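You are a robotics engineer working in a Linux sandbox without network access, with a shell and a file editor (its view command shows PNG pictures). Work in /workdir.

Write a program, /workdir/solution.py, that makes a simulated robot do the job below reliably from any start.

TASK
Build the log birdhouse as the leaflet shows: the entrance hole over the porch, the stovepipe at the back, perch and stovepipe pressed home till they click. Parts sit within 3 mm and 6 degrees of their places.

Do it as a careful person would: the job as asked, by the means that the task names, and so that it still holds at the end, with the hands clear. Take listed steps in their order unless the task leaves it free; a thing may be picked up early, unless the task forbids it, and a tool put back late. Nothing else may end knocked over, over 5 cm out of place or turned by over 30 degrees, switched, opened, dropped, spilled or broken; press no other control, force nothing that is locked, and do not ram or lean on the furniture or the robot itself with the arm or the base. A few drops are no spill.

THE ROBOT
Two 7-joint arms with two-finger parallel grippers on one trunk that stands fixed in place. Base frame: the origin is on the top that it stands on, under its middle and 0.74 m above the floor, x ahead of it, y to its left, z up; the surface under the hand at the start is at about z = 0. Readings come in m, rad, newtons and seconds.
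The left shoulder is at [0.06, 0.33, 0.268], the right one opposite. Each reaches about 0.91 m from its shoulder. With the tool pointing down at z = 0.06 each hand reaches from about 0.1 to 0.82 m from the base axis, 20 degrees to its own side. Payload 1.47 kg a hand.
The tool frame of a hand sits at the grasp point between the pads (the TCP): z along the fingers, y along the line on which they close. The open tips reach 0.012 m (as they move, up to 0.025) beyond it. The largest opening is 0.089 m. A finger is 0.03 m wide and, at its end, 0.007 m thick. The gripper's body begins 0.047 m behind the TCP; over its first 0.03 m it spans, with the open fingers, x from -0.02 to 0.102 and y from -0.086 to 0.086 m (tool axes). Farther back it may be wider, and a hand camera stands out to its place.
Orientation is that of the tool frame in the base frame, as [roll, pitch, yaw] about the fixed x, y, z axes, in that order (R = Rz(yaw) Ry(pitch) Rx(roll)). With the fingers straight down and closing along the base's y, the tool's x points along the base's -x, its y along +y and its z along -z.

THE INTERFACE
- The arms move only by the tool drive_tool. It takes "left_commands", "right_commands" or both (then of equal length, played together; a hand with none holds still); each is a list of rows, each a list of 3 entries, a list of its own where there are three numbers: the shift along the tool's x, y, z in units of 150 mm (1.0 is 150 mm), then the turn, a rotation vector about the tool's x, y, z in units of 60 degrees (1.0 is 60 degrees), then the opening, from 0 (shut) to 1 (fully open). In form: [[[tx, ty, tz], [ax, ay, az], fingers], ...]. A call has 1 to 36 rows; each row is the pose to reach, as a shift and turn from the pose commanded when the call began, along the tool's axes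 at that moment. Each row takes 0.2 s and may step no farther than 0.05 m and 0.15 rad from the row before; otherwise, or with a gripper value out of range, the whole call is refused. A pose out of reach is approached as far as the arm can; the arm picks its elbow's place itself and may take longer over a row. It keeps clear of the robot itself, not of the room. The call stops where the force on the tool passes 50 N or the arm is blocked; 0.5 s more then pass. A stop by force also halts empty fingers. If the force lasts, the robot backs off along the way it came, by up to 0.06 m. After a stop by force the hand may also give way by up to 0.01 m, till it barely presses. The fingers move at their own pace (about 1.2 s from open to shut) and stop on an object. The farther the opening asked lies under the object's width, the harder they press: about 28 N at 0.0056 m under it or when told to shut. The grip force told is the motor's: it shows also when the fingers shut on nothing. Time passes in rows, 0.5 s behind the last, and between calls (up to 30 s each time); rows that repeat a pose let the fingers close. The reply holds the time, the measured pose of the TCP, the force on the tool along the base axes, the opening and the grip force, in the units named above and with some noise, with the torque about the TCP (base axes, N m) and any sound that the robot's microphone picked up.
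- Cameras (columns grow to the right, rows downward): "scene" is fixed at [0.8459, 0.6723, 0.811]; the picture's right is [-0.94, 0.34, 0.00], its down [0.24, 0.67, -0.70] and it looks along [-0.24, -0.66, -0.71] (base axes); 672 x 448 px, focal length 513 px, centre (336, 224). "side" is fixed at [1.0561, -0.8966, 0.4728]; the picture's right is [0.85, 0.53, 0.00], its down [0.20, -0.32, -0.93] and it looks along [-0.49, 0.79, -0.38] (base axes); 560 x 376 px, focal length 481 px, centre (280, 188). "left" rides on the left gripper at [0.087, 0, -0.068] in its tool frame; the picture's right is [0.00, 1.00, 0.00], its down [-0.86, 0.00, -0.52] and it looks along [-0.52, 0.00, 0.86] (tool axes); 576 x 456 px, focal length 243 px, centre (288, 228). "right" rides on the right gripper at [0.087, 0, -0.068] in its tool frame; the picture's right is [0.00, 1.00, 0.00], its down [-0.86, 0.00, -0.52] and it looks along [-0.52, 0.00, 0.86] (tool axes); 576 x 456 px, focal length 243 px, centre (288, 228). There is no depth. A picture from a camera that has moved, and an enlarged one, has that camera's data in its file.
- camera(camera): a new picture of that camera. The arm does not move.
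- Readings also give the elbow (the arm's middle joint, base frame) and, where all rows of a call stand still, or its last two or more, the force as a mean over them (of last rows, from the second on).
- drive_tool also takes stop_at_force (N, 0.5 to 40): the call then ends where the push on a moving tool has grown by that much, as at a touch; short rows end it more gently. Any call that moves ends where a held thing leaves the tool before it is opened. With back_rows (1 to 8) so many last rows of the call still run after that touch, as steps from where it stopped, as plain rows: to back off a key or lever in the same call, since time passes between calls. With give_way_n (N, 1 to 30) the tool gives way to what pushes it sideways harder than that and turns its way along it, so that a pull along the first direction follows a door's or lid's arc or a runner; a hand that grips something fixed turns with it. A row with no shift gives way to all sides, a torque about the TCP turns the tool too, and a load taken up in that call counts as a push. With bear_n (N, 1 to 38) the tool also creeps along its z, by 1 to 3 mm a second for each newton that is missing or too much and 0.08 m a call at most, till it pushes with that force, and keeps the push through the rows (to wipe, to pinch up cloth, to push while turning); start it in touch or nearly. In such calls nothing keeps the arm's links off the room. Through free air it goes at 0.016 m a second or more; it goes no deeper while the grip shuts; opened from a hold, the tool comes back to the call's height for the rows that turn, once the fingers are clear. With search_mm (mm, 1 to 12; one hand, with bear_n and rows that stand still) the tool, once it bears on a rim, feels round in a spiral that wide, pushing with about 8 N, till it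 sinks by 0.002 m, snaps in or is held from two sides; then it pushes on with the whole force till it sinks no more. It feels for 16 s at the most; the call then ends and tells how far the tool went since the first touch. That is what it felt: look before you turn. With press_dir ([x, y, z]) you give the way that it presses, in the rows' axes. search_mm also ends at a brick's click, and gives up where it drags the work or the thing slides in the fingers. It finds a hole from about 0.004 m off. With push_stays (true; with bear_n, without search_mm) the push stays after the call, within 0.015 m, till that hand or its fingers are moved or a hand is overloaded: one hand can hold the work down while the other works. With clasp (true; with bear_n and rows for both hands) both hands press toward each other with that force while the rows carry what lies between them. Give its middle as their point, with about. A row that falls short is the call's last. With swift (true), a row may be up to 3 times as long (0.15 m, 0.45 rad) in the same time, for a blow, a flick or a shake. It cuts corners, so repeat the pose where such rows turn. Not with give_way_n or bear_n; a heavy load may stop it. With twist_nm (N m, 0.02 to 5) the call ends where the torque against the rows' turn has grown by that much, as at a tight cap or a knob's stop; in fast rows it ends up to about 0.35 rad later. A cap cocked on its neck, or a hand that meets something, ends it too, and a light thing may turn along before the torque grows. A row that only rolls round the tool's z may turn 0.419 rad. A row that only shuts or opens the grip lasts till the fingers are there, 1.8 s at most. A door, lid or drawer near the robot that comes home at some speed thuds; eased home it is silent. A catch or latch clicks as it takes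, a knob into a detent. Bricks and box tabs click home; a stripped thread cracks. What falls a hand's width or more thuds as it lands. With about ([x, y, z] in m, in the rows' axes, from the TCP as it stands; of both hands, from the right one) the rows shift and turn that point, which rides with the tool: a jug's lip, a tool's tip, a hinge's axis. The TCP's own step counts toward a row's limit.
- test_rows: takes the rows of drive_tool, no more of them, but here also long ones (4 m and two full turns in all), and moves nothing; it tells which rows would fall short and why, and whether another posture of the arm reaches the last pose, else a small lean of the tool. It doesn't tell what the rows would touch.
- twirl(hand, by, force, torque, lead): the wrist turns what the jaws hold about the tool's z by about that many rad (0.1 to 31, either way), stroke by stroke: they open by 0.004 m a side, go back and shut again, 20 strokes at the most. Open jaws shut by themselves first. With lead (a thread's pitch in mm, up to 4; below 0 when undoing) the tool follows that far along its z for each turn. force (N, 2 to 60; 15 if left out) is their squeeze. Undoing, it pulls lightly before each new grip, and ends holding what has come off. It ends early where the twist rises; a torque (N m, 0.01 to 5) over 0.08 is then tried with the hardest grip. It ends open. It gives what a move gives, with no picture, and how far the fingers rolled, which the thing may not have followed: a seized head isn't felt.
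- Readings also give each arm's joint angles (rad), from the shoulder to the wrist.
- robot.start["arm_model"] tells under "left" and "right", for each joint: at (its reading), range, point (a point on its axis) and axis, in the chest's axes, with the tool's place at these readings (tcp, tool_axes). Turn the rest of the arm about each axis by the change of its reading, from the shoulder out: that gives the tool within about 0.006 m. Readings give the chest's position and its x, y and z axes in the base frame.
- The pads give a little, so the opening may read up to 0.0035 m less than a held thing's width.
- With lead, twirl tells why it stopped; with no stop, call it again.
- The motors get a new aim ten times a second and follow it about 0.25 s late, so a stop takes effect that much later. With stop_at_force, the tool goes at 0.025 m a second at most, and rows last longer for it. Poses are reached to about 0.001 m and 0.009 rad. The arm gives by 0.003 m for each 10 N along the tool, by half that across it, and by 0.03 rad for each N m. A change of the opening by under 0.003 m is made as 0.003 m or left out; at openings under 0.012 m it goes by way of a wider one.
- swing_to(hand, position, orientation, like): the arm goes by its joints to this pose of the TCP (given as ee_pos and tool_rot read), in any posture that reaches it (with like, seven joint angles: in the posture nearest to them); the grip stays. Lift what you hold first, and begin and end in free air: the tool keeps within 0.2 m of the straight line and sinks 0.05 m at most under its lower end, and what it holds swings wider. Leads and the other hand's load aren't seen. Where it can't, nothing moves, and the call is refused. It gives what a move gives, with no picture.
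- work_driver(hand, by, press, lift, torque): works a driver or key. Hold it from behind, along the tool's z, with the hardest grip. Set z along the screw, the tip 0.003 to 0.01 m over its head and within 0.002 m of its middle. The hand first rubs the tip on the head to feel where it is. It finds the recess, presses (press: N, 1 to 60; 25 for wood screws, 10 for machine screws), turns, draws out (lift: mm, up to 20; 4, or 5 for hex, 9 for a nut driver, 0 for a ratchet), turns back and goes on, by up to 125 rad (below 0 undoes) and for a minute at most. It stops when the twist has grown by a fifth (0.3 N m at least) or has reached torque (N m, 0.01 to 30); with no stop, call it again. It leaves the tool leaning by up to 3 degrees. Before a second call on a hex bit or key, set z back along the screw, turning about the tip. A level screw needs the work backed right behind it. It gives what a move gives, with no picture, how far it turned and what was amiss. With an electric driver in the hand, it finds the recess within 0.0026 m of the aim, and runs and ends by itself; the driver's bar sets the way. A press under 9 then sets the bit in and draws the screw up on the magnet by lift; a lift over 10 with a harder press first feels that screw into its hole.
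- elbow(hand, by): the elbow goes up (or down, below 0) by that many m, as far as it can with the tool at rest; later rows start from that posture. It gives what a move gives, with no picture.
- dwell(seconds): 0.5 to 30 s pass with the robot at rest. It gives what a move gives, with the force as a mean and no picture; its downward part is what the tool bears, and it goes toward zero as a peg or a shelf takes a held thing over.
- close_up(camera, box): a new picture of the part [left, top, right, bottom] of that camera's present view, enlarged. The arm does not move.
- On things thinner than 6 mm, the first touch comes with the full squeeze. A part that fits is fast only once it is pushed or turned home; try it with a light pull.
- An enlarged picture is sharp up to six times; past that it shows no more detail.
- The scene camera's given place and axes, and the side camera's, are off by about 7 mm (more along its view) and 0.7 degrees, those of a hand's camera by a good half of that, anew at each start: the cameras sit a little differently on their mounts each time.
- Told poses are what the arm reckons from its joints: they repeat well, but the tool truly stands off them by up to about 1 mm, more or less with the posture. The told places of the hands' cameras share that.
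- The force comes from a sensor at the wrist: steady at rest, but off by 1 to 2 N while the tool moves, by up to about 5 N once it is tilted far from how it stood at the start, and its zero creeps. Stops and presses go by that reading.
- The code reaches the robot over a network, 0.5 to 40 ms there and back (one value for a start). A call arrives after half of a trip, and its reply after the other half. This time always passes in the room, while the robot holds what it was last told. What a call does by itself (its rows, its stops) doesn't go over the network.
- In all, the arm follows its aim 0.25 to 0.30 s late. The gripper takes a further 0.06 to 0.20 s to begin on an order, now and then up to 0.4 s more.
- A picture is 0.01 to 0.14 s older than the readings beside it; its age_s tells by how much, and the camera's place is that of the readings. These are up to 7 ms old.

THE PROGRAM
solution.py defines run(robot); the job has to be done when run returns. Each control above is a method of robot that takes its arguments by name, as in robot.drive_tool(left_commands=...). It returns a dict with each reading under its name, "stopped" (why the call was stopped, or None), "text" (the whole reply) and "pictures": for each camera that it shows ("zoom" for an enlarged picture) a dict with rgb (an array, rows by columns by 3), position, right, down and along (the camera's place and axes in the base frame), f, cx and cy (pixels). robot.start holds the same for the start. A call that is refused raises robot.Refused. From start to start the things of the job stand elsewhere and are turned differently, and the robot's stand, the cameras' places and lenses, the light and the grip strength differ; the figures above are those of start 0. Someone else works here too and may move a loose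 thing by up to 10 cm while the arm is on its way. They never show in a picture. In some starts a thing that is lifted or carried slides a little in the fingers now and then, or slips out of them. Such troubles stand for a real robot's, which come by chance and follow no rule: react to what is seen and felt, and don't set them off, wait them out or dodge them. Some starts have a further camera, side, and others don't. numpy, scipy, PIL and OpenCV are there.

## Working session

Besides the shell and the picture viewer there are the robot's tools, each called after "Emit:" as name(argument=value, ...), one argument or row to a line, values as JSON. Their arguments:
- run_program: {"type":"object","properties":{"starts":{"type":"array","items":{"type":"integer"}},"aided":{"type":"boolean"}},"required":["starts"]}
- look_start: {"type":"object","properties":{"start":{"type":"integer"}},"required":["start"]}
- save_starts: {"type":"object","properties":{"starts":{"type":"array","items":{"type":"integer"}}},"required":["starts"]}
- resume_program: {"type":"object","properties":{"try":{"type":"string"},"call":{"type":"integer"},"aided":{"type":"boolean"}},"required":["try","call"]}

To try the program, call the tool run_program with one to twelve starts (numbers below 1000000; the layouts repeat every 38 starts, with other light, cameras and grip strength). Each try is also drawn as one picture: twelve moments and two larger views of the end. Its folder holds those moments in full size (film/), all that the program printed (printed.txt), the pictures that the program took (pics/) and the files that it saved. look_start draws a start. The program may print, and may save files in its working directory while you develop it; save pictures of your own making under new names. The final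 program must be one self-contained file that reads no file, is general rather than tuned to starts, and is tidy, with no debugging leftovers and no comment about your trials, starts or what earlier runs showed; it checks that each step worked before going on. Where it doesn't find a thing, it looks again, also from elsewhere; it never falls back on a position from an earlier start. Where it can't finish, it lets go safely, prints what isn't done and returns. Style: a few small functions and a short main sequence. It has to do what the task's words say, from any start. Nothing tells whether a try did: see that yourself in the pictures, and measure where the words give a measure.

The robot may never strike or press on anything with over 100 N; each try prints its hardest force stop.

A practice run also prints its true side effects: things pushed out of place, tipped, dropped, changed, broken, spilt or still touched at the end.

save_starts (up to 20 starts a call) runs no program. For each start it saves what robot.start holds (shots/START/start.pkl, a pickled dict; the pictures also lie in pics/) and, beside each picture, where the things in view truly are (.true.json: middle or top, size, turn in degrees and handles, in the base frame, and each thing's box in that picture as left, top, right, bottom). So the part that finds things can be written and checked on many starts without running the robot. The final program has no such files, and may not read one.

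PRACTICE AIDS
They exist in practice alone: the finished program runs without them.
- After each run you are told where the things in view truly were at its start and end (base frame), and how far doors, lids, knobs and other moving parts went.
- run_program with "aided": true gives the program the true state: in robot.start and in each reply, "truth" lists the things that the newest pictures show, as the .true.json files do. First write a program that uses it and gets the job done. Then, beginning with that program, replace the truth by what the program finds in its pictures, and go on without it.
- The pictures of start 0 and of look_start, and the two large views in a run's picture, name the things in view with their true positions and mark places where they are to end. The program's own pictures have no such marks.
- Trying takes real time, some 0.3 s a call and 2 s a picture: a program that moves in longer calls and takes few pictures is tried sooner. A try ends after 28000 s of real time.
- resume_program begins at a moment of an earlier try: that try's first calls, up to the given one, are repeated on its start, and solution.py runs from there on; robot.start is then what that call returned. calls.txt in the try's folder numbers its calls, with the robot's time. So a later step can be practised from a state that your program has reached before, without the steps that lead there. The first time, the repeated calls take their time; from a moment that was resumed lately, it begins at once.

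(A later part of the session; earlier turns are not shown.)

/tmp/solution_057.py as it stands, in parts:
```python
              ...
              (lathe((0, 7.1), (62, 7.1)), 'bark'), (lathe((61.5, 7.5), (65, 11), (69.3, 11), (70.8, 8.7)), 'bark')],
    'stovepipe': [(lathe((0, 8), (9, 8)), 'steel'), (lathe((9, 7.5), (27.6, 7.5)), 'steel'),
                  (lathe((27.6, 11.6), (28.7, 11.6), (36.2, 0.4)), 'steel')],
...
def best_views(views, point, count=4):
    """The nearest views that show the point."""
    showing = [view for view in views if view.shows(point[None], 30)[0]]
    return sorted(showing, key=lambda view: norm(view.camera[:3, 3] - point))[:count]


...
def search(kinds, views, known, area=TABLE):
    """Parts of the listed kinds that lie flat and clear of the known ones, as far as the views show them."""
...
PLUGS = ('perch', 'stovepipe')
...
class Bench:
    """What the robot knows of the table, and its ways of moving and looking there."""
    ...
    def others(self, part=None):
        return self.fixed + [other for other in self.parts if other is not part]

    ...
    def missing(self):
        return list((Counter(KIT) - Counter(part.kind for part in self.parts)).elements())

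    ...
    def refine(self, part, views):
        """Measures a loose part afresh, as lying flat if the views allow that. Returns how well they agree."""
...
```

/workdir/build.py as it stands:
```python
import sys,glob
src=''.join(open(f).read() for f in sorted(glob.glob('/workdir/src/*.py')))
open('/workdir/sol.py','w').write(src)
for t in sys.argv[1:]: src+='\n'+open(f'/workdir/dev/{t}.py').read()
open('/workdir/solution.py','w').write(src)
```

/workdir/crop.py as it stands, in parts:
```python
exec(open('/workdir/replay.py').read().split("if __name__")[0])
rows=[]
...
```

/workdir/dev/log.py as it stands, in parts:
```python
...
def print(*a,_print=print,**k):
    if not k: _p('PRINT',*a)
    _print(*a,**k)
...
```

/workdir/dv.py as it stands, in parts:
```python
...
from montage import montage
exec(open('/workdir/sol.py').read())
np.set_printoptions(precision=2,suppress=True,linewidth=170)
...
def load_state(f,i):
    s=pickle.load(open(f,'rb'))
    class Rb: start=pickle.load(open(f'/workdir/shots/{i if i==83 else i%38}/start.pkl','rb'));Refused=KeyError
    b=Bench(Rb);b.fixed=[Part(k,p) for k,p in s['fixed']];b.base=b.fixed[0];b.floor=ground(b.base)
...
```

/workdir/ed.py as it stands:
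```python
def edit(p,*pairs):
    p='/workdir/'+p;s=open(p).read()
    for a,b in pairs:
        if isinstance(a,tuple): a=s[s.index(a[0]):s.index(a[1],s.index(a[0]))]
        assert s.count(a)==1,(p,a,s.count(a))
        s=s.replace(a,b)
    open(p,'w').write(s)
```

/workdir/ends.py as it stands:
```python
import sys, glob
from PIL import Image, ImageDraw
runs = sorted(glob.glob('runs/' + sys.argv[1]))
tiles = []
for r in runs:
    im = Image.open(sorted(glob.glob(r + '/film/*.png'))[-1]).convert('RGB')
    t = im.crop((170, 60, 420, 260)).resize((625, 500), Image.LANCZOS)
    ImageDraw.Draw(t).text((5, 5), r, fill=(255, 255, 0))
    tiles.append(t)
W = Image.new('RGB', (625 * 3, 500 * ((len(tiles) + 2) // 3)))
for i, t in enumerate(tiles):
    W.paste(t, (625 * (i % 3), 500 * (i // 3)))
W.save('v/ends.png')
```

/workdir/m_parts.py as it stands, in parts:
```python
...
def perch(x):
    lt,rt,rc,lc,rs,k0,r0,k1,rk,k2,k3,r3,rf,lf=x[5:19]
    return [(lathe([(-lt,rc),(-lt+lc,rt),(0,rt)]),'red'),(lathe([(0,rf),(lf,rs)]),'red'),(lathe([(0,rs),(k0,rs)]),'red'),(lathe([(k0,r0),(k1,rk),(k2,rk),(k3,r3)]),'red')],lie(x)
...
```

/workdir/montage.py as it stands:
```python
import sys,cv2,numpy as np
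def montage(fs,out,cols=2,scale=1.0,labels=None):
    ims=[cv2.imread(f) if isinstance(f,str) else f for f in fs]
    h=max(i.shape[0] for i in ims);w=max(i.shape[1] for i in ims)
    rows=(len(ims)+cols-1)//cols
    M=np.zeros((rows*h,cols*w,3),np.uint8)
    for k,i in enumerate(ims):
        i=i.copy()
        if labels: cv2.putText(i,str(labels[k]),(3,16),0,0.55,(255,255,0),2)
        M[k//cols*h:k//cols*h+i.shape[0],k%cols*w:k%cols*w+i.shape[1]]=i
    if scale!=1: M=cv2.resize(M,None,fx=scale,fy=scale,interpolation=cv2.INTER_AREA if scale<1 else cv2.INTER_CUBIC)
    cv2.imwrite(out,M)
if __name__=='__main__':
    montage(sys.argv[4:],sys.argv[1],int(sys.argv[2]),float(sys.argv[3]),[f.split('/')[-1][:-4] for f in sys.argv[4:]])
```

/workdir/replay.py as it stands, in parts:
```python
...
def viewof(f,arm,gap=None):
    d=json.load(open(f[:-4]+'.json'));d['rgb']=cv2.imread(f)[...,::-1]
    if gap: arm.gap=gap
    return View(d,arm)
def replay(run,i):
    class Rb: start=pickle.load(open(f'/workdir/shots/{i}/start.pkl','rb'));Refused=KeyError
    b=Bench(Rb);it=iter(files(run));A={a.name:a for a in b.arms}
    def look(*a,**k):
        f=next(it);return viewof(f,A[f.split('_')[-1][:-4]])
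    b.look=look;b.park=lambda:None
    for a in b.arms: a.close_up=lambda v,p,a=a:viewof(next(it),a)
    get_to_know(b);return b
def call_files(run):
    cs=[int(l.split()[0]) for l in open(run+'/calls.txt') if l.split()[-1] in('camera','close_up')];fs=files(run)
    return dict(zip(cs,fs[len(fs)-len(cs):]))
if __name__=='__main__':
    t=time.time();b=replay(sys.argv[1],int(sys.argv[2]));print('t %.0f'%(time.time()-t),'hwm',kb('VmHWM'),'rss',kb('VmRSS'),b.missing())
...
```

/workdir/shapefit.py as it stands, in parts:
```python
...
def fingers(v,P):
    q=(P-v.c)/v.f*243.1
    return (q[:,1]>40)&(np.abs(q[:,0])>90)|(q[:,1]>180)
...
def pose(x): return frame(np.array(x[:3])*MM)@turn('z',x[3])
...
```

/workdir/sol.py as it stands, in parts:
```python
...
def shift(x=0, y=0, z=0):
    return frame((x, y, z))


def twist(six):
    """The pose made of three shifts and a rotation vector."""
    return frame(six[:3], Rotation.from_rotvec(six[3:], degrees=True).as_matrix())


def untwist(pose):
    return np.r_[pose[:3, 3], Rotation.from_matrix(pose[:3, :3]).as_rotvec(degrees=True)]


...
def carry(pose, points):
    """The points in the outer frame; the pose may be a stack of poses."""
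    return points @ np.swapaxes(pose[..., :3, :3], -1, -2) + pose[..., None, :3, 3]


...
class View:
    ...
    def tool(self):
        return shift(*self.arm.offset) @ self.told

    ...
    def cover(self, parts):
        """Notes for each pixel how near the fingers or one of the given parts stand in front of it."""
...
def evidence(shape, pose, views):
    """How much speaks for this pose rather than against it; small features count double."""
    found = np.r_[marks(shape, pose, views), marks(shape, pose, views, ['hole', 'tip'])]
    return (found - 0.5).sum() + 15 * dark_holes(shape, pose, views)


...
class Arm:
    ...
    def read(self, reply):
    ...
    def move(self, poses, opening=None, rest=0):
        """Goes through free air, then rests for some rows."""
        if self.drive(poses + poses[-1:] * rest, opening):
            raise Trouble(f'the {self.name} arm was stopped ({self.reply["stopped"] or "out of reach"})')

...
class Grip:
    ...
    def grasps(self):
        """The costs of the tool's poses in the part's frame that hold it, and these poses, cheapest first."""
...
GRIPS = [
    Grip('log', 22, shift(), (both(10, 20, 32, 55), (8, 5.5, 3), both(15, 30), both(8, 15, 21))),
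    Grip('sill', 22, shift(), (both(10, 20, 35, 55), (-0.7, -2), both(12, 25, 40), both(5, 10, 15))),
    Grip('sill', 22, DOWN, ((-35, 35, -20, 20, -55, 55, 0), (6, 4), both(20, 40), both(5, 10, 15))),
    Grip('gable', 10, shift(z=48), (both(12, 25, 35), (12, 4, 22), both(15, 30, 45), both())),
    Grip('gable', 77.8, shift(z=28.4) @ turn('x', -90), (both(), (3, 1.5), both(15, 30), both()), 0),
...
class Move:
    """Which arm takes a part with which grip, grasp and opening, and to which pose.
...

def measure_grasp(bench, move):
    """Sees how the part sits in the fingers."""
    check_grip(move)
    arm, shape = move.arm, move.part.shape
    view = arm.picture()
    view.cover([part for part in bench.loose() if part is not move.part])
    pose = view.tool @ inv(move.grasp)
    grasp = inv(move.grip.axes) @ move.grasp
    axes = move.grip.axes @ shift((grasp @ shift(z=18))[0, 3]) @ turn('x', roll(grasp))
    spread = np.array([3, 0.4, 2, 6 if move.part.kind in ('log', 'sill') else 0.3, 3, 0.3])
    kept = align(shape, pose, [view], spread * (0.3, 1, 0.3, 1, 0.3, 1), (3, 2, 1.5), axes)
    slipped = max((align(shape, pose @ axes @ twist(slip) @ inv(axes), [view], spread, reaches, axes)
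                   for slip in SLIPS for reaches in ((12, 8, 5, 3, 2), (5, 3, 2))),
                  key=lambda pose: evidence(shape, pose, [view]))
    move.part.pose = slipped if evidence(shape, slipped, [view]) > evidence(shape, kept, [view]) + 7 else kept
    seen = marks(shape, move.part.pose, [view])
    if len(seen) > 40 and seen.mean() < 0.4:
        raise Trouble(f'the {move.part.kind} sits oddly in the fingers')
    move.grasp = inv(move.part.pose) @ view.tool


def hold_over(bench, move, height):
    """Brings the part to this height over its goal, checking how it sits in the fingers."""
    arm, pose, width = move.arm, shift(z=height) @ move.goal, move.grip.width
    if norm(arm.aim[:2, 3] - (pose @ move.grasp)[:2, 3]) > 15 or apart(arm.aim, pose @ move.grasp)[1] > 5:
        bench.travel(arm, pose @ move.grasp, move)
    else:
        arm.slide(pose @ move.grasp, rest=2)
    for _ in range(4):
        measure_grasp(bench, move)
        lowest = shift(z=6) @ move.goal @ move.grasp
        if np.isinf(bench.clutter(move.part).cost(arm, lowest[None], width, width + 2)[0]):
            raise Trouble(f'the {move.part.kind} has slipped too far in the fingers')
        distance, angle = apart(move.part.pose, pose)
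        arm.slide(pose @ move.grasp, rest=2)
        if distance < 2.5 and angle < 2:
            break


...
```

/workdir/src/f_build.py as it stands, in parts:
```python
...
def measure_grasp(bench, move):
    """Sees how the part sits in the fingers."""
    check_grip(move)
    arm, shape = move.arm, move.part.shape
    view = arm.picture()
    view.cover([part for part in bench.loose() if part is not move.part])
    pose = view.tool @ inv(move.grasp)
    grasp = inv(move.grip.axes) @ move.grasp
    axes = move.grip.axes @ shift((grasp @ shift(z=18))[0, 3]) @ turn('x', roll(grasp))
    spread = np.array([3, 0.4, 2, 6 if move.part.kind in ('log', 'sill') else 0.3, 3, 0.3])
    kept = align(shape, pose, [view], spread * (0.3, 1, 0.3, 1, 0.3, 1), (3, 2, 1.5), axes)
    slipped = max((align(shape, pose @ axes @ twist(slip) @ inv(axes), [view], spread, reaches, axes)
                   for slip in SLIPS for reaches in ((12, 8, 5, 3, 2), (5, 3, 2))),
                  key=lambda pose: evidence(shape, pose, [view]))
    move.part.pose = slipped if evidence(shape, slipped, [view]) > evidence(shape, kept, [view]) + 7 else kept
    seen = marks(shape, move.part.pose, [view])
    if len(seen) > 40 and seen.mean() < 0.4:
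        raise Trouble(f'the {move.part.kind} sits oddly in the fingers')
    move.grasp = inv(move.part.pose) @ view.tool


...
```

```bash
cd /workdir && sed -i "s#{i if i==83 else i%38}#{i if i in(83,98) else i%38}#" dv.py dev/resume.py && cat > t94.py <<'EOF'
exec(open('/workdir/replay.py').read().split("if __name__")[0])
import inspect
src=open('/workdir/sol.py').read();fn=src[src.index('def measure_grasp'):src.index('def hold_over')].replace('+ 7 else','+ MARGIN else');exec(fn)
G=next(g for g in GRIPS if g.kind=='perch')
def tipoff(g0,g):
    d=g0@inv(g);return carry(d,np.array([[-9.7,0,0]]))[0]+(9.7,0,0),untwist(d)[4]
def trial(st,i,run,cs):
    global MARGIN
    b=load_state(st,i);a=b.arms[0];F=call_files(run);part=next(p for p in b.parts if p.kind=='perch')
    v=viewof(F[cs[0]],a,14.7);v.cover([])
    cand=[g for g in G.grasps[1] if abs(g[1,3])<.1]
    g0=max(cand,key=lambda g:evidence(part.shape,v.tool@inv(g),[v]));print(run,'G',g0[:3,3]);a.opening=0
    vs=[viewof(F[c],a,14.7) for c in cs]
    for MARGIN in (7,10,13):
        m=Move(0,a,part,G,g0,24);out=[]
        for v in vs:
            a.picture=lambda:v;measure_grasp(b,m);t,p=tipoff(g0,m.grasp);out.append('%.1f/%.0f'%(t[2],p))
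        print(MARGIN,'still:',' '.join(out))
        out=[]
        for s in ((3,0,0),(-6,0,0),(0,3,0),(0,-3,0),(0,0,5),(0,0,-5),(0,0,10),(0,0,-10),(4,3,6),(-4,-3,6)):
            ax=shift(30);m=Move(0,a,part,G,ax@twist(np.array([s[0],0,s[1],0,s[2],0.]))@inv(ax)@g0,24)
            try:
                for v in vs[1:3]: a.picture=lambda:v;measure_grasp(b,m)
                t,p=tipoff(g0,m.grasp);out.append('%.0f,%.0f/%.0f'%(t[0],t[2],p))
            except Trouble: out.append('odd')
        print('   from slipped:','  '.join(out))
trial('runs/063_start94/state.pkl',94,'runs/062_start94',[82,86,88,93,98,103,108,113,118,188])
trial('runs/063_start94/state.pkl',94,'runs/063_start94',[82,86,88,93,98,103])
trial('st98.pkl',98,'runs/062_start98',[90,94,96,101,106,111,116,196])
EOF
python3 t94.py
```

```text
runs/062_start94 G [40.96 -0.   20.9 ]
7 still: -0.1/0 3.1/5 3.0/5 -2.1/6 -2.2/7 -2.3/7 -2.4/7 -2.5/7 -2.6/7 -2.7/7
   from slipped: 0,-1/0  0,-1/1  -1,-8/1  0,-2/0  -0,-0/8  1,3/5  -0,-10/-9  0,2/10  -0,-7/-6  1,2/5
10 still: -0.1/0 -0.2/0 -0.3/0 -0.5/0 -0.5/0 -0.6/0 -0.7/0 -0.7/0 -0.8/0 -0.9/0
   from slipped: 0,-1/0  0,-1/1  0,-3/-0  1,3/-0  0,-4/-5  1,3/5  -0,-7/-10  0,2/11  -4,-8/-6  1,2/5
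13 still: -0.1/0 -0.2/0 -0.3/0 -0.5/0 -0.5/0 -0.6/0 -0.7/0 -0.7/0 -0.8/0 -0.9/0
   from slipped: 0,-1/0  0,-1/1  0,-3/-0  1,3/-0  0,-4/-5  1,3/5  -0,-7/-10  0,2/11  -4,-8/-6  4,-1/-6
runs/063_start94 G [44.97 -0.   22.53]
7 still: 0.1/0 0.0/0 0.0/0 3.9/5 3.9/5 3.9/5
   from slipped: -3,-5/-0  -0,0/0  1,-3/-0  0,-1/0  1,5/7  0,4/5  -0,2/2  -1,2/11  -3,-8/-6  0,-5/-6
10 still: 0.1/0 0.0/0 0.0/0 0.1/0 0.1/0 0.2/0
   from slipped: -3,-5/-0  -0,0/0  1,-3/-0  -1,3/-0  -0,-4/-5  0,4/5  0,-7/-10  -1,2/11  -3,-8/-6  0,-5/-6
13 still: 0.1/0 0.0/0 0.0/0 0.1/0 0.1/0 0.2/0
   from slipped: -3,-0/-0  -0,0/0  1,-3/-0  -1,3/-0  -0,-4/-5  0,4/5  0,-7/-10  1,7/10  -3,-8/-6  0,-5/-6
runs/062_start98 G [48.96 -0.   20.9 ]
7 still: -0.2/-0 -9.4/-11 -9.3/-11 -9.2/-11 -9.1/-11 -9.1/-11 -9.0/-11 -9.0/-11
   from slipped: -2,-9/-0  2,-4/0  -1,-10/1  1,1/-1  0,-7/-5  -1,-5/6  -0,-7/-10  1,3/4  0,-7/-6  1,3/-1
10 still: -0.2/-0 -9.4/-11 -9.3/-11 -9.2/-11 -9.1/-11 -9.1/-11 -9.0/-11 -9.0/-11
   from slipped: -3,-5/-0  2,-4/0  -2,-7/0  -0,3/-0  0,-7/-5  1,3/5  -0,-7/-10  0,-3/-2  -4,-8/-6  1,3/-1
13 still: -0.2/-0 -0.2/-0 -0.5/-0 -0.6/-0 -0.7/-0 -0.9/-0 -1.0/-0 -1.0/-0
   from slipped: -3,-5/-0  0,-1/0  0,-3/-0  -0,3/-0  -1,-4/-5  1,3/5  -0,-7/-10  1,7/10  -4,-8/-6  4,-1/-6
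```

```bash
cd /workdir && python3 - <<'EOF'
from ed import edit
edit('src/f_build.py',("    move.part.pose = slipped if evidence(shape, slipped, [view]) > evidence(shape, kept, [view]) + 7 else kept\n",
"    lead = evidence(shape, slipped, [view]) - evidence(shape, kept, [view])\n    move.part.pose = slipped if lead > (13 if move.part.kind == 'perch' else 7) else kept\n"),
('''    """Sees how the part sits in the fingers."""''','''    """Sees how the part sits in the fingers. A slip must show clearly, above all on the thin perch."""'''))
EOF
python3 build.py; cat > sel.py <<'EOF'
exec(open('/workdir/replay.py').read().split("if __name__")[0])
F=call_files('runs/'+sys.argv[1]);ims=[]
for c in map(int,sys.argv[2].split(',')):
    im=cv2.resize(cv2.imread(F[c]),(432,342),interpolation=cv2.INTER_AREA);cv2.putText(im,str(c),(5,22),0,.7,(255,0,255),2);ims.append(im)
while len(ims)%4: ims.append(ims[0]*0)
cv2.imwrite('v/a.png',np.vstack([np.hstack(ims[i:i+4]) for i in range(0,len(ims),4)]))
EOF
python3 sel.py 062_start96 71,83,97,110,127,140,154,167,169,176,192,194
```

```text
(no output)
```

View /workdir/v/a.png

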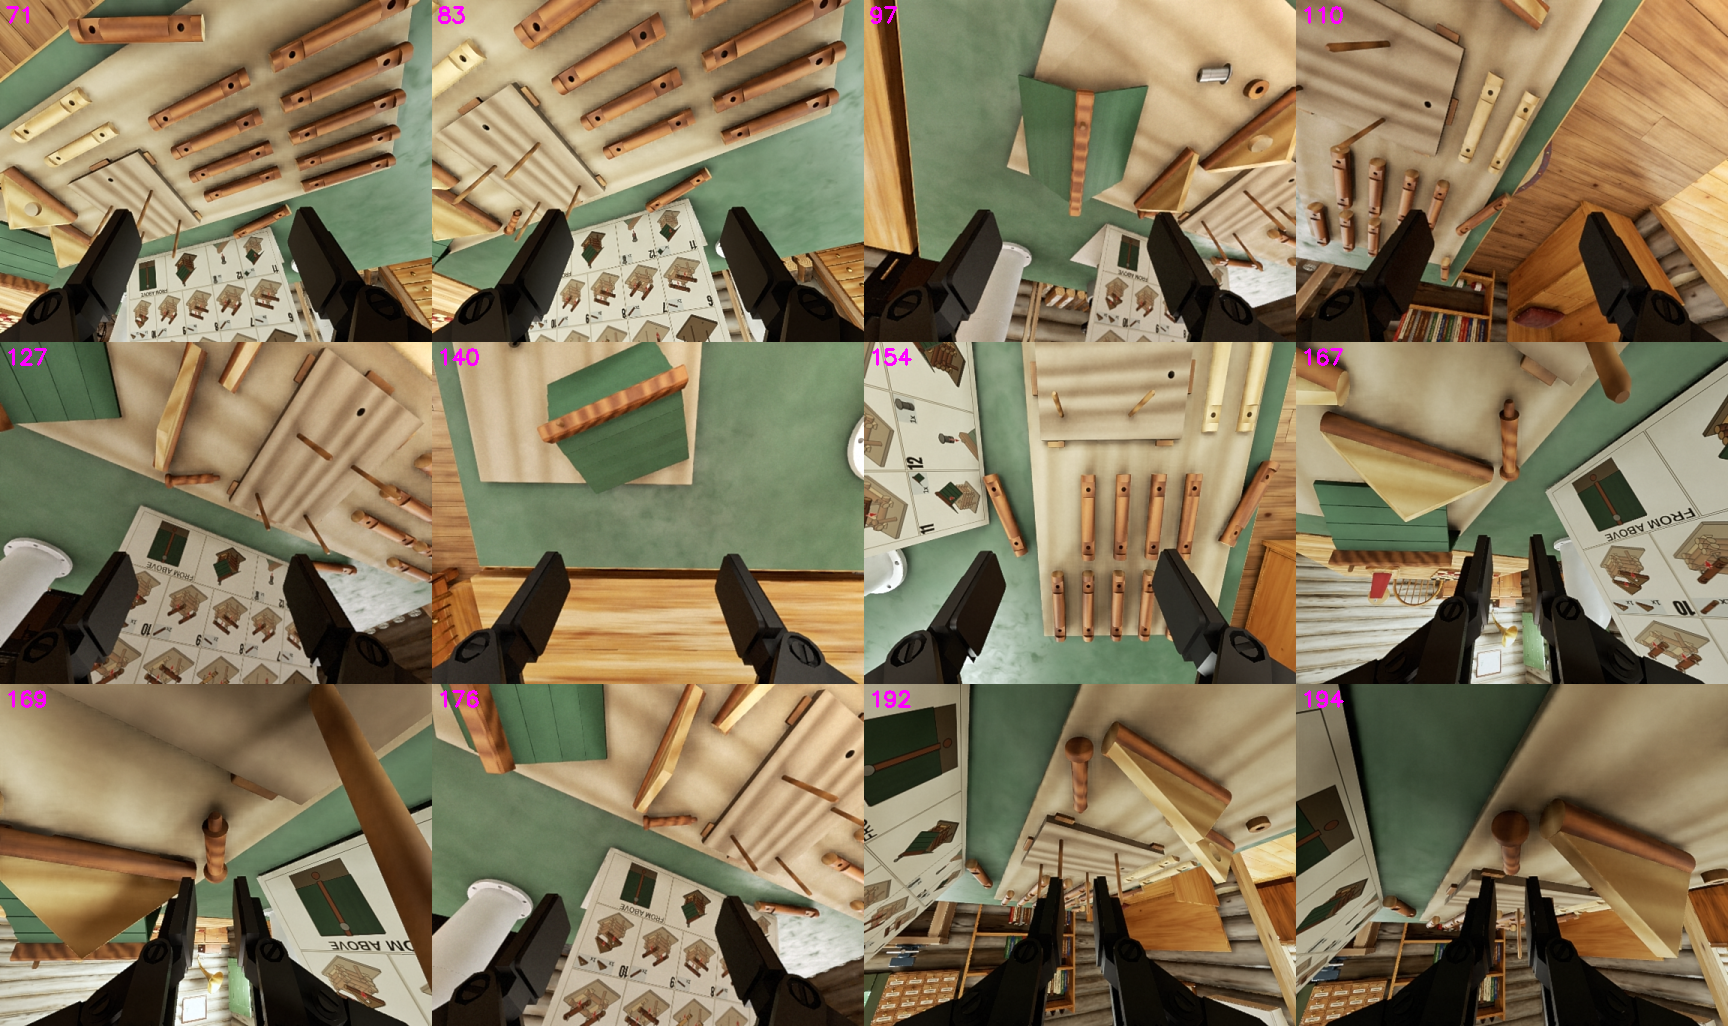

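Emit:
save_starts(
  starts=[96],
)

```text
shots/96: start.pkl, pics/000_scene.true.json, pics/000_right.true.json, pics/000_left.true.json, pics/000_side.true.json
```

```bash
cd /workdir && cat > t96.py <<'EOF'
exec(open('/workdir/replay.py').read().split("if __name__")[0])
if sys.argv[1]=='old': exec(open('/tmp/solution_057.py').read())
class Done(Exception): pass
def fm(b,views=()):
    views=list(views)
    for kinds in (('roof','gable','log'),('sill','perch','stovepipe')):
        for part in search([k for k in b.missing() if k in kinds],views,b.others()):
            s=b.refine(part,best_views(views,part.pose[:3,3]))
            if s>.65: b.parts.append(part)
            if s<.8 or part.kind in PLUGS: print(sys.argv[1],part.kind,part.pose[:3,3],'%.2f'%s)
    print(sys.argv[1],'missing',b.missing())
Bench.find_missing=fm
replay('runs/062_start96',96)
EOF
python3 t96.py old & python3 t96.py new; wait
```

```text
new log [ 400.56 -421.47   19.71] 0.80
new log [ 508.18 -420.5    19.58] 0.74
new log [ 454.54 -420.76   19.64] 0.78
new log [ 562.25 -420.03   19.57] 0.73
new log [ 615.83 -419.82   19.62] 0.71
new log [ 616.45 -248.68   19.59] 0.74
new log [ 319.92 -247.62   10.73] 0.67
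new log [ 563.18 -249.63   19.63] 0.55
new log [ 452.   -249.01   19.69] 0.61
new log [ 508.68 -249.6    19.52] 0.59
new gable [464.42 144.23  19.57] 0.72
new log [ 708.13 -229.4    17.2 ] 0.71
new gable [586.41  97.15  19.68] 0.73
new roof [476.91 312.96   9.64] 0.60
new sill [685.34 -48.15   8.99] 0.63
new sill [633.82 -52.36   8.9 ] 0.66
new stovepipe [630.91 189.77  15.35] 0.57
new perch [410.58  68.08  15.62] 0.58
new missing ['roof', 'log', 'log', 'log', 'sill', 'perch', 'stovepipe']
old log [ 400.56 -421.47   19.71] 0.80
old log [ 508.18 -420.5    19.58] 0.74
old log [ 454.54 -420.76   19.64] 0.78
old log [ 562.25 -420.03   19.57] 0.73
old log [ 615.83 -419.82   19.62] 0.71
old log [ 616.45 -248.68   19.59] 0.74
old log [ 319.92 -247.62   10.73] 0.67
old log [ 563.18 -249.63   19.63] 0.55
old log [ 452.   -249.01   19.69] 0.61
old log [ 508.68 -249.6    19.52] 0.59
old gable [464.42 144.23  19.57] 0.72
old log [ 708.13 -229.4    17.2 ] 0.71
old gable [586.41  97.15  19.68] 0.73
old roof [476.91 312.96   9.64] 0.60
old sill [685.34 -48.15   8.99] 0.63
old sill [633.82 -52.36   8.9 ] 0.66
old stovepipe [630.91 189.77  15.35] 0.57
old perch [410.58  68.08  15.62] 0.58
old missing ['roof', 'log', 'log', 'log', 'sill', 'perch', 'stovepipe']
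```

```bash
cd /workdir && python3 build.py && awk 'length>120' solution.py | wc -l && diff /tmp/solution_062.py solution.py; cp solution.py /tmp/solution_064.py; rm -rf /tmp/src_064; cp -r src /tmp/src_064
```

```text
0
1510c1510
<     """Sees how the part sits in the fingers."""
---
>     """Sees how the part sits in the fingers. A slip must show clearly, above all on the thin perch."""
1523c1523,1524
<     move.part.pose = slipped if evidence(shape, slipped, [view]) > evidence(shape, kept, [view]) + 7 else kept
---
>     lead = evidence(shape, slipped, [view]) - evidence(shape, kept, [view])
>     move.part.pose = slipped if lead > (13 if move.part.kind == 'perch' else 7) else kept
```

Emit:
run_program(
  starts=[120,121,122,123,124,125],
)

```text
start 120: the program ran to its end; ended at 946 s after 648 calls; force stops 0; side effects: none; picture: runs/066_start120/film.png
truly, at the start (base frame, m): split sill log middle [0.686, -0.05, 0.014], turned 90.0 degrees; split sill log middle [0.634, -0.05, 0.014], turned 90.0 degrees; notched log middle [0.701, -0.255, 0.02], turned -114.0 degrees; notched log middle [0.674, -0.505, 0.019], turned 70.0 degrees; notched log middle [0.616, -0.25, 0.02], turned 90.0 degrees; notched log middle [0.616, -0.42, 0.02], turned 90.0 degrees; notched log middle [0.562, -0.25, 0.02], turned 90.0 degrees; notched log middle [0.562, -0.42, 0.02], turned 90.0 degrees; notched log middle [0.508, -0.25, 0.02], turned 90.0 degrees; notched log middle [0.508, -0.42, 0.02], turned 90.0 degrees; notched log middle [0.454, -0.25, 0.02], turned 90.0 degrees; notched log middle [0.454, -0.42, 0.02], turned 90.0 degrees; notched log middle [0.4, -0.25, 0.02], turned 90.0 degrees; notched log middle [0.4, -0.42, 0.02],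 turned 90.0 degrees; entrance gable middle [0.465, 0.085, 0.049], turned -180.0 degrees; plain gable middle [0.413, 0.186, 0.049], turned -178.0 degrees
truly, at the end (base frame, m): split sill log middle [0.466, -0.001, 0.026], turned 180.0 degrees; split sill log middle [0.465, -0.098, 0.026], turned 180.0 degrees; notched log middle [0.418, -0.05, 0.054], turned -90.0 degrees; notched log middle [0.466, -0.098, 0.086], turned -1.0 degrees; notched log middle [0.514, -0.051, 0.054], turned -90.0 degrees; notched log middle [0.466, -0.002, 0.086], turned 180.0 degrees; notched log middle [0.465, -0.098, 0.043], turned -1.0 degrees; notched log middle [0.514, -0.05, 0.075], turned -90.0 degrees; notched log middle [0.514, -0.05, 0.032], turned -91.0 degrees; notched log middle [0.465, -0.098, 0.065], turned 179.0 degrees; notched log middle [0.465, -0.002, 0.043], turned -1.0 degrees; notched log middle [0.466, -0.002, 0.065], turned 180.0 degrees; notched log middle [0.418, -0.049, 0.032], turned 90.0 degrees; notched log middle [0.418, -0.05, 0.075], turned -90.0 degrees; entrance gable middle [0.514, -0.05, 0.126], turned 89.0 degrees; plain gable middle [0.417, -0.049, 0.126], turned 90.0 degrees

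start 121: the program ran to its end; ended at 1196 s after 828 calls; force stops 0; side effects: none; picture: runs/066_start121/film.png
truly, at the start (base frame, m): split sill log middle [0.676, 0.101, 0.014], turned -96.0 degrees; split sill log middle [0.634, 0.0, 0.014], turned 90.0 degrees; notched log middle [0.697, -0.159, 0.02], turned 75.0 degrees; notched log middle [0.67, -0.37, 0.02], turned 90.0 degrees; notched log middle [0.616, -0.2, 0.02], turned 90.0 degrees; notched log middle [0.616, -0.37, 0.02], turned 90.0 degrees; notched log middle [0.562, -0.2, 0.02], turned 90.0 degrees; notched log middle [0.562, -0.37, 0.02], turned 90.0 degrees; notched log middle [0.508, -0.2, 0.02], turned 90.0 degrees; notched log middle [0.508, -0.37, 0.02], turned 90.0 degrees; notched log middle [0.454, -0.2, 0.02], turned 90.0 degrees; notched log middle [0.454, -0.37, 0.02], turned 90.0 degrees; notched log middle [0.375, -0.174, 0.02], turned 69.0 degrees; notched log middle [0.4, -0.37, 0.02], turned 90.0 degrees; entrance gable middle [0.465, 0.135, 0.049], turned -180.0 degrees; plain gable middle [0.517, 0.249, 0.049], turned 6.0 degrees
truly, at the end (base frame, m): split sill log middle [0.465, 0.049, 0.026], turned 0.0 degrees; split sill log middle [0.465, -0.048, 0.026], turned -1.0 degrees; notched log middle [0.418, 0.0, 0.054], turned 90.0 degrees; notched log middle [0.464, -0.048, 0.086], turned 180.0 degrees; notched log middle [0.513, -0.001, 0.054], turned 89.0 degrees; notched log middle [0.465, 0.048, 0.086], turned 180.0 degrees; notched log middle [0.464, -0.048, 0.043], turned -1.0 degrees; notched log middle [0.513, -0.001, 0.075], turned -90.0 degrees; notched log middle [0.513, -0.001, 0.032], turned -91.0 degrees; notched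 log middle [0.465, -0.048, 0.065], turned 180.0 degrees; notched log middle [0.466, 0.048, 0.043], turned -1.0 degrees; notched log middle [0.465, 0.047, 0.065], turned 180.0 degrees; notched log middle [0.417, 0.0, 0.032], turned -90.0 degrees; notched log middle [0.417, 0.0, 0.075], turned -90.0 degrees; entrance gable middle [0.513, 0.0, 0.126], turned 90.0 degrees; plain gable middle [0.417, 0.001, 0.126], turned -91.0 degrees
perch: the fingers met something beside the perch
perch: the perch is not where it was
log: the log is not where it was
log: the log is not where it was
roof: the left arm was stopped (stopped (left hand): the held thing left the tool; the commanded pose is now the measured one)
stovepipe: the fingers cannot get at the stovepipe
stovepipe: the left arm was stopped (stopped in row 4 (left hand): the held thing left the tool; the commanded pose is now the measured one)

start 122: the program ran to its end; ended at 1220 s after 749 calls; force stops 0; side effects: none; picture: runs/066_start122/film.png
truly, at the start (base frame, m): split sill log middle [0.691, 0.02, 0.014], turned 92.0 degrees; split sill log middle [0.634, 0.05, 0.014], turned 90.0 degrees; notched log middle [0.67, -0.15, 0.02], turned 90.0 degrees; notched log middle [0.67, -0.32, 0.02], turned 90.0 degrees; notched log middle [0.628, -0.16, 0.02], turned -93.0 degrees; notched log middle [0.616, -0.32, 0.02], turned 90.0 degrees; notched log middle [0.562, -0.15, 0.02], turned 90.0 degrees; notched log middle [0.562, -0.32, 0.02], turned 90.0 degrees; notched log middle [0.508, -0.15, 0.02], turned 90.0 degrees; notched log middle [0.508, -0.32, 0.02], turned 90.0 degrees; notched log middle [0.454, -0.15, 0.02], turned 90.0 degrees; notched log middle [0.454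, -0.32, 0.02], turned 90.0 degrees; notched log middle [0.4, -0.15, 0.02], turned 90.0 degrees; notched log middle [0.39, -0.366, 0.02], turned 86.0 degrees; entrance gable middle [0.465, 0.185, 0.049], turned 180.0 degrees; plain gable middle [0.432, 0.26, 0.049], turned 6.0 degrees
truly, at the end (base frame, m): split sill log middle [0.466, 0.002, 0.026], turned 179.0 degrees; split sill log middle [0.466, 0.098, 0.026], turned 0.0 degrees; notched log middle [0.465, 0.098, 0.086], turned 180.0 degrees; notched log middle [0.513, 0.05, 0.075], turned -90.0 degrees; notched log middle [0.466, 0.002, 0.086], turned 0.0 degrees; notched log middle [0.465, 0.003, 0.065], turned -180.0 degrees; notched log middle [0.465, 0.002, 0.043], turned 0.0 degrees; notched log middle [0.465, 0.099, 0.065], turned 180.0 degrees; notched log middle [0.513, 0.05, 0.032], turned -91.0 degrees; notched log middle [0.514, 0.05, 0.054], turned -90.0 degrees; notched log middle [0.466, 0.098, 0.043], turned 180.0 degrees; notched log middle [0.417, 0.05, 0.054], turned -90.0 degrees; notched log middle [0.417, 0.051, 0.032], turned 90.0 degrees; notched log middle [0.417, 0.05, 0.075], turned 90.0 degrees; entrance gable middle [0.513, 0.05, 0.126], turned 90.0 degrees; plain gable middle [0.417, 0.05, 0.126], turned -90.0 degrees
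log: the log is not where it was
log: the right arm was stopped (stopped in row 3 (right hand): the held thing left the tool; the commanded pose is now the measured one)
log: the fingers cannot get at the log
log: the log is not where it was
log: the log is not where it was
log: the log is not where it was

start 123: the program ran to its end; ended at 925 s after 661 calls; force stops 0; side effects: none; picture: runs/066_start123/film.png
truly, at the start (base frame, m): split sill log middle [0.716, 0.053, 0.012], turned 77.0 degrees; split sill log middle [0.634, -0.05, 0.014], turned 90.0 degrees; notched log middle [0.67, -0.25, 0.02], turned 90.0 degrees; notched log middle [0.67, -0.42, 0.02], turned 90.0 degrees; notched log middle [0.616, -0.25, 0.02], turned 90.0 degrees; notched log middle [0.616, -0.42, 0.02], turned 90.0 degrees; notched log middle [0.562, -0.25, 0.02], turned 90.0 degrees; notched log middle [0.562, -0.42, 0.02], turned 90.0 degrees; notched log middle [0.508, -0.25, 0.02], turned 90.0 degrees; notched log middle [0.508, -0.42, 0.02], turned 90.0 degrees; notched log middle [0.454, -0.25, 0.02], turned 90.0 degrees; notched log middle [0.454, -0.42, 0.02], turned 90.0 degrees; notched log middle [0.4, -0.25, 0.02], turned 90.0 degrees; notched log middle [0.4, -0.42, 0.02], turned 90.0 degrees; entrance gable middle [0.594, 0.113, 0.049], turned 95.0 degrees; plain gable middle [0.418, 0.176, 0.049], turned -178.0 degrees
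truly, at the end (base frame, m): split sill log middle [0.464, -0.098, 0.026], turned 180.0 degrees; split sill log middle [0.465, -0.001, 0.026], turned 180.0 degrees; notched log middle [0.417, -0.049, 0.054], turned -90.0 degrees; notched log middle [0.464, -0.098, 0.086], turned 180.0 degrees; notched log middle [0.513, -0.05, 0.054], turned -90.0 degrees; notched log middle [0.465, -0.002, 0.086], turned 180.0 degrees; notched log middle [0.464, -0.097, 0.043], turned 0.0 degrees; notched log middle [0.513, -0.05, 0.075], turned -91.0 degrees; notched log middle [0.514, -0.05, 0.032], turned -90.0 degrees; notched log middle [0.465, -0.098, 0.065], turned 179.0 degrees; notched log middle [0.466, -0.001, 0.043], turned 0.0 degrees; notched log middle [0.465, -0.002, 0.065], turned 179.0 degrees; notched log middle [0.418, -0.05, 0.032], turned 89.0 degrees; notched log middle [0.417, -0.05, 0.075], turned -91.0 degrees; entrance gable middle [0.513, -0.051, 0.126], turned 90.0 degrees; plain gable middle [0.417, -0.05, 0.126], turned 90.0 degrees

start 124: the program ran to its end; ended at 895 s after 632 calls; force stops 0; side effects: none; picture: runs/066_start124/film.png
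truly, at the start (base frame, m): split sill log middle [0.686, -0.05, 0.014], turned 90.0 degrees; split sill log middle [0.634, -0.05, 0.014], turned 90.0 degrees; notched log middle [0.696, -0.22, 0.02], turned 130.0 degrees; notched log middle [0.694, -0.481, 0.02], turned -113.0 degrees; notched log middle [0.616, -0.25, 0.02], turned 90.0 degrees; notched log middle [0.616, -0.42, 0.02], turned 90.0 degrees; notched log middle [0.56, -0.224, 0.02], turned -90.0 degrees; notched log middle [0.562, -0.42, 0.02], turned 90.0 degrees; notched log middle [0.508, -0.25, 0.02], turned 90.0 degrees; notched log middle [0.508, -0.42, 0.02], turned 90.0 degrees; notched log middle [0.454, -0.25, 0.02], turned 90.0 degrees; notched log middle [0.454, -0.42, 0.02], turned 90.0 degrees; notched log middle [0.4, -0.25, 0.02], turned 90.0 degrees; notched log middle [0.371, -0.404, 0.02], turned -138.0 degrees; entrance gable middle [0.553, 0.112, 0.049], turned -112.0 degrees; plain gable middle [0.402, 0.147, 0.049], turned 163.0 degrees
truly, at the end (base frame, m): split sill log middle [0.465, -0.099, 0.026], turned 0.0 degrees; split sill log middle [0.465, -0.003, 0.026], turned 0.0 degrees; notched log middle [0.417, -0.051, 0.054], turned 90.0 degrees; notched log middle [0.465, -0.099, 0.086], turned -180.0 degrees; notched log middle [0.513, -0.051, 0.054], turned -90.0 degrees; notched log middle [0.464, -0.003, 0.086], turned 0.0 degrees; notched log middle [0.513, -0.05, 0.032], turned 90.0 degrees; notched log middle [0.417, -0.05, 0.075], turned -90.0 degrees; notched log middle [0.465, -0.098, 0.043], turned 0.0 degrees; notched log middle [0.513, -0.051, 0.075], turned -90.0 degrees; notched log middle [0.464, -0.002, 0.043], turned 0.0 degrees; notched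 log middle [0.465, -0.099, 0.065], turned -180.0 degrees; notched log middle [0.417, -0.051, 0.032], turned 90.0 degrees; notched log middle [0.465, -0.002, 0.065], turned -180.0 degrees; entrance gable middle [0.513, -0.051, 0.126], turned 90.0 degrees; plain gable middle [0.416, -0.051, 0.126], turned 90.0 degrees
sill: the sill is not where it was
log: the log is not where it was

start 125: the program ran to its end; ended at 870 s after 610 calls; force stops 0; side effects: none; picture: runs/066_start125/film.png
truly, at the start (base frame, m): split sill log middle [0.698, -0.092, 0.014], turned 94.0 degrees; split sill log middle [0.634, -0.05, 0.014], turned 90.0 degrees; notched log middle [0.67, -0.25, 0.02], turned 90.0 degrees; notched log middle [0.67, -0.42, 0.02], turned 90.0 degrees; notched log middle [0.624, -0.243, 0.02], turned 95.0 degrees; notched log middle [0.616, -0.42, 0.02], turned 90.0 degrees; notched log middle [0.562, -0.25, 0.02], turned 90.0 degrees; notched log middle [0.562, -0.42, 0.02], turned 90.0 degrees; notched log middle [0.508, -0.25, 0.02], turned 90.0 degrees; notched log middle [0.508, -0.42, 0.02], turned 90.0 degrees; notched log middle [0.454, -0.25, 0.02], turned 90.0 degrees; notched log middle [0.454, -0.42, 0.02], turned 90.0 degrees; notched log middle [0.338, -0.136, 0.011], turned 92.0 degrees; notched log middle [0.4, -0.42, 0.02], turned 90.0 degrees; entrance gable middle [0.465, 0.085, 0.049], turned 180.0 degrees; plain gable middle [0.465, 0.145, 0.049], turned 180.0 degrees
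truly, at the end (base frame, m): split sill log middle [0.465, -0.003, 0.026], turned 0.0 degrees; split sill log middle [0.465, -0.099, 0.026], turned 0.0 degrees; notched log middle [0.418, -0.051, 0.054], turned -90.0 degrees; notched log middle [0.466, -0.099, 0.086], turned -180.0 degrees; notched log middle [0.514, -0.051, 0.054], turned 90.0 degrees; notched log middle [0.465, -0.003, 0.086], turned -180.0 degrees; notched log middle [0.466, -0.099, 0.043], turned 0.0 degrees; notched log middle [0.513, -0.051, 0.075], turned -90.0 degrees; notched log middle [0.465, -0.003, 0.043], turned 0.0 degrees; notched log middle [0.465, -0.099, 0.065], turned 180.0 degrees; notched log middle [0.417, -0.051, 0.032], turned 90.0 degrees; notched log middle [0.466, -0.003, 0.065], turned -180.0 degrees; notched log middle [0.513, -0.051, 0.032], turned 91.0 degrees; notched log middle [0.418, -0.051, 0.075], turned -90.0 degrees; entrance gable middle [0.514, -0.051, 0.126], turned 90.0 degrees; plain gable middle [0.418, -0.05, 0.126], turned 90.0 degrees
```

```bash
cd /workdir && python3 ends.py '066*'; python3 -c "
from PIL import Image
im=Image.open('v/ends.png'); im.resize((im.width*4//5,im.height*4//5),Image.LANCZOS).save('v/ends.png')"
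```

```text
(no output)
```

View /workdir/v/ends.png

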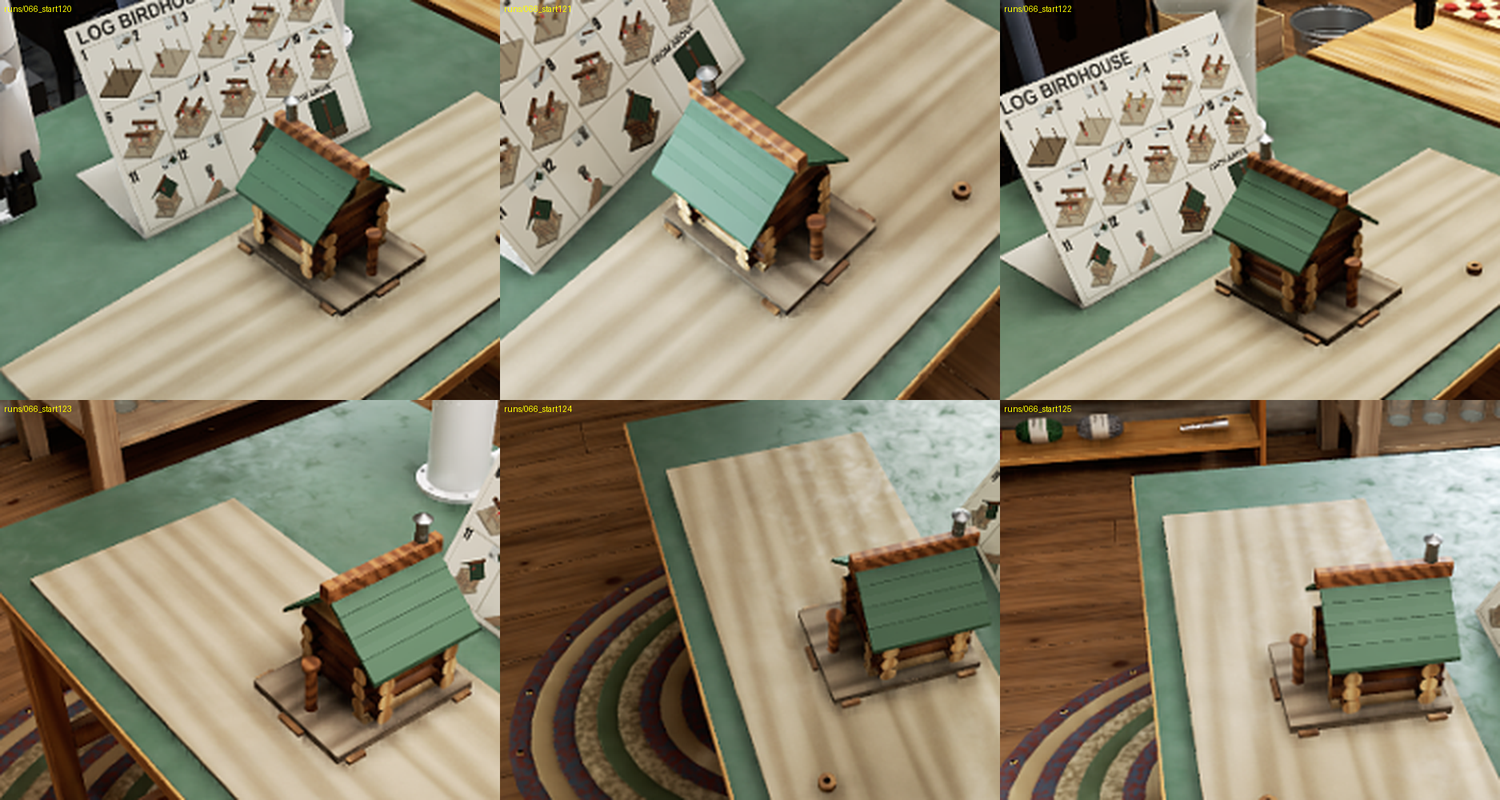

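```bash
cd /workdir && cmp solution.py /tmp/solution_064.py && echo same && wc solution.py && ls runs | tail -12
```

```text
same
 1797 11679 90889 solution.py
062_start95
062_start96
062_start97
062_start98
062_start99
063_start94
066_start120
066_start121
066_start122
066_start123
066_start124
066_start125
```

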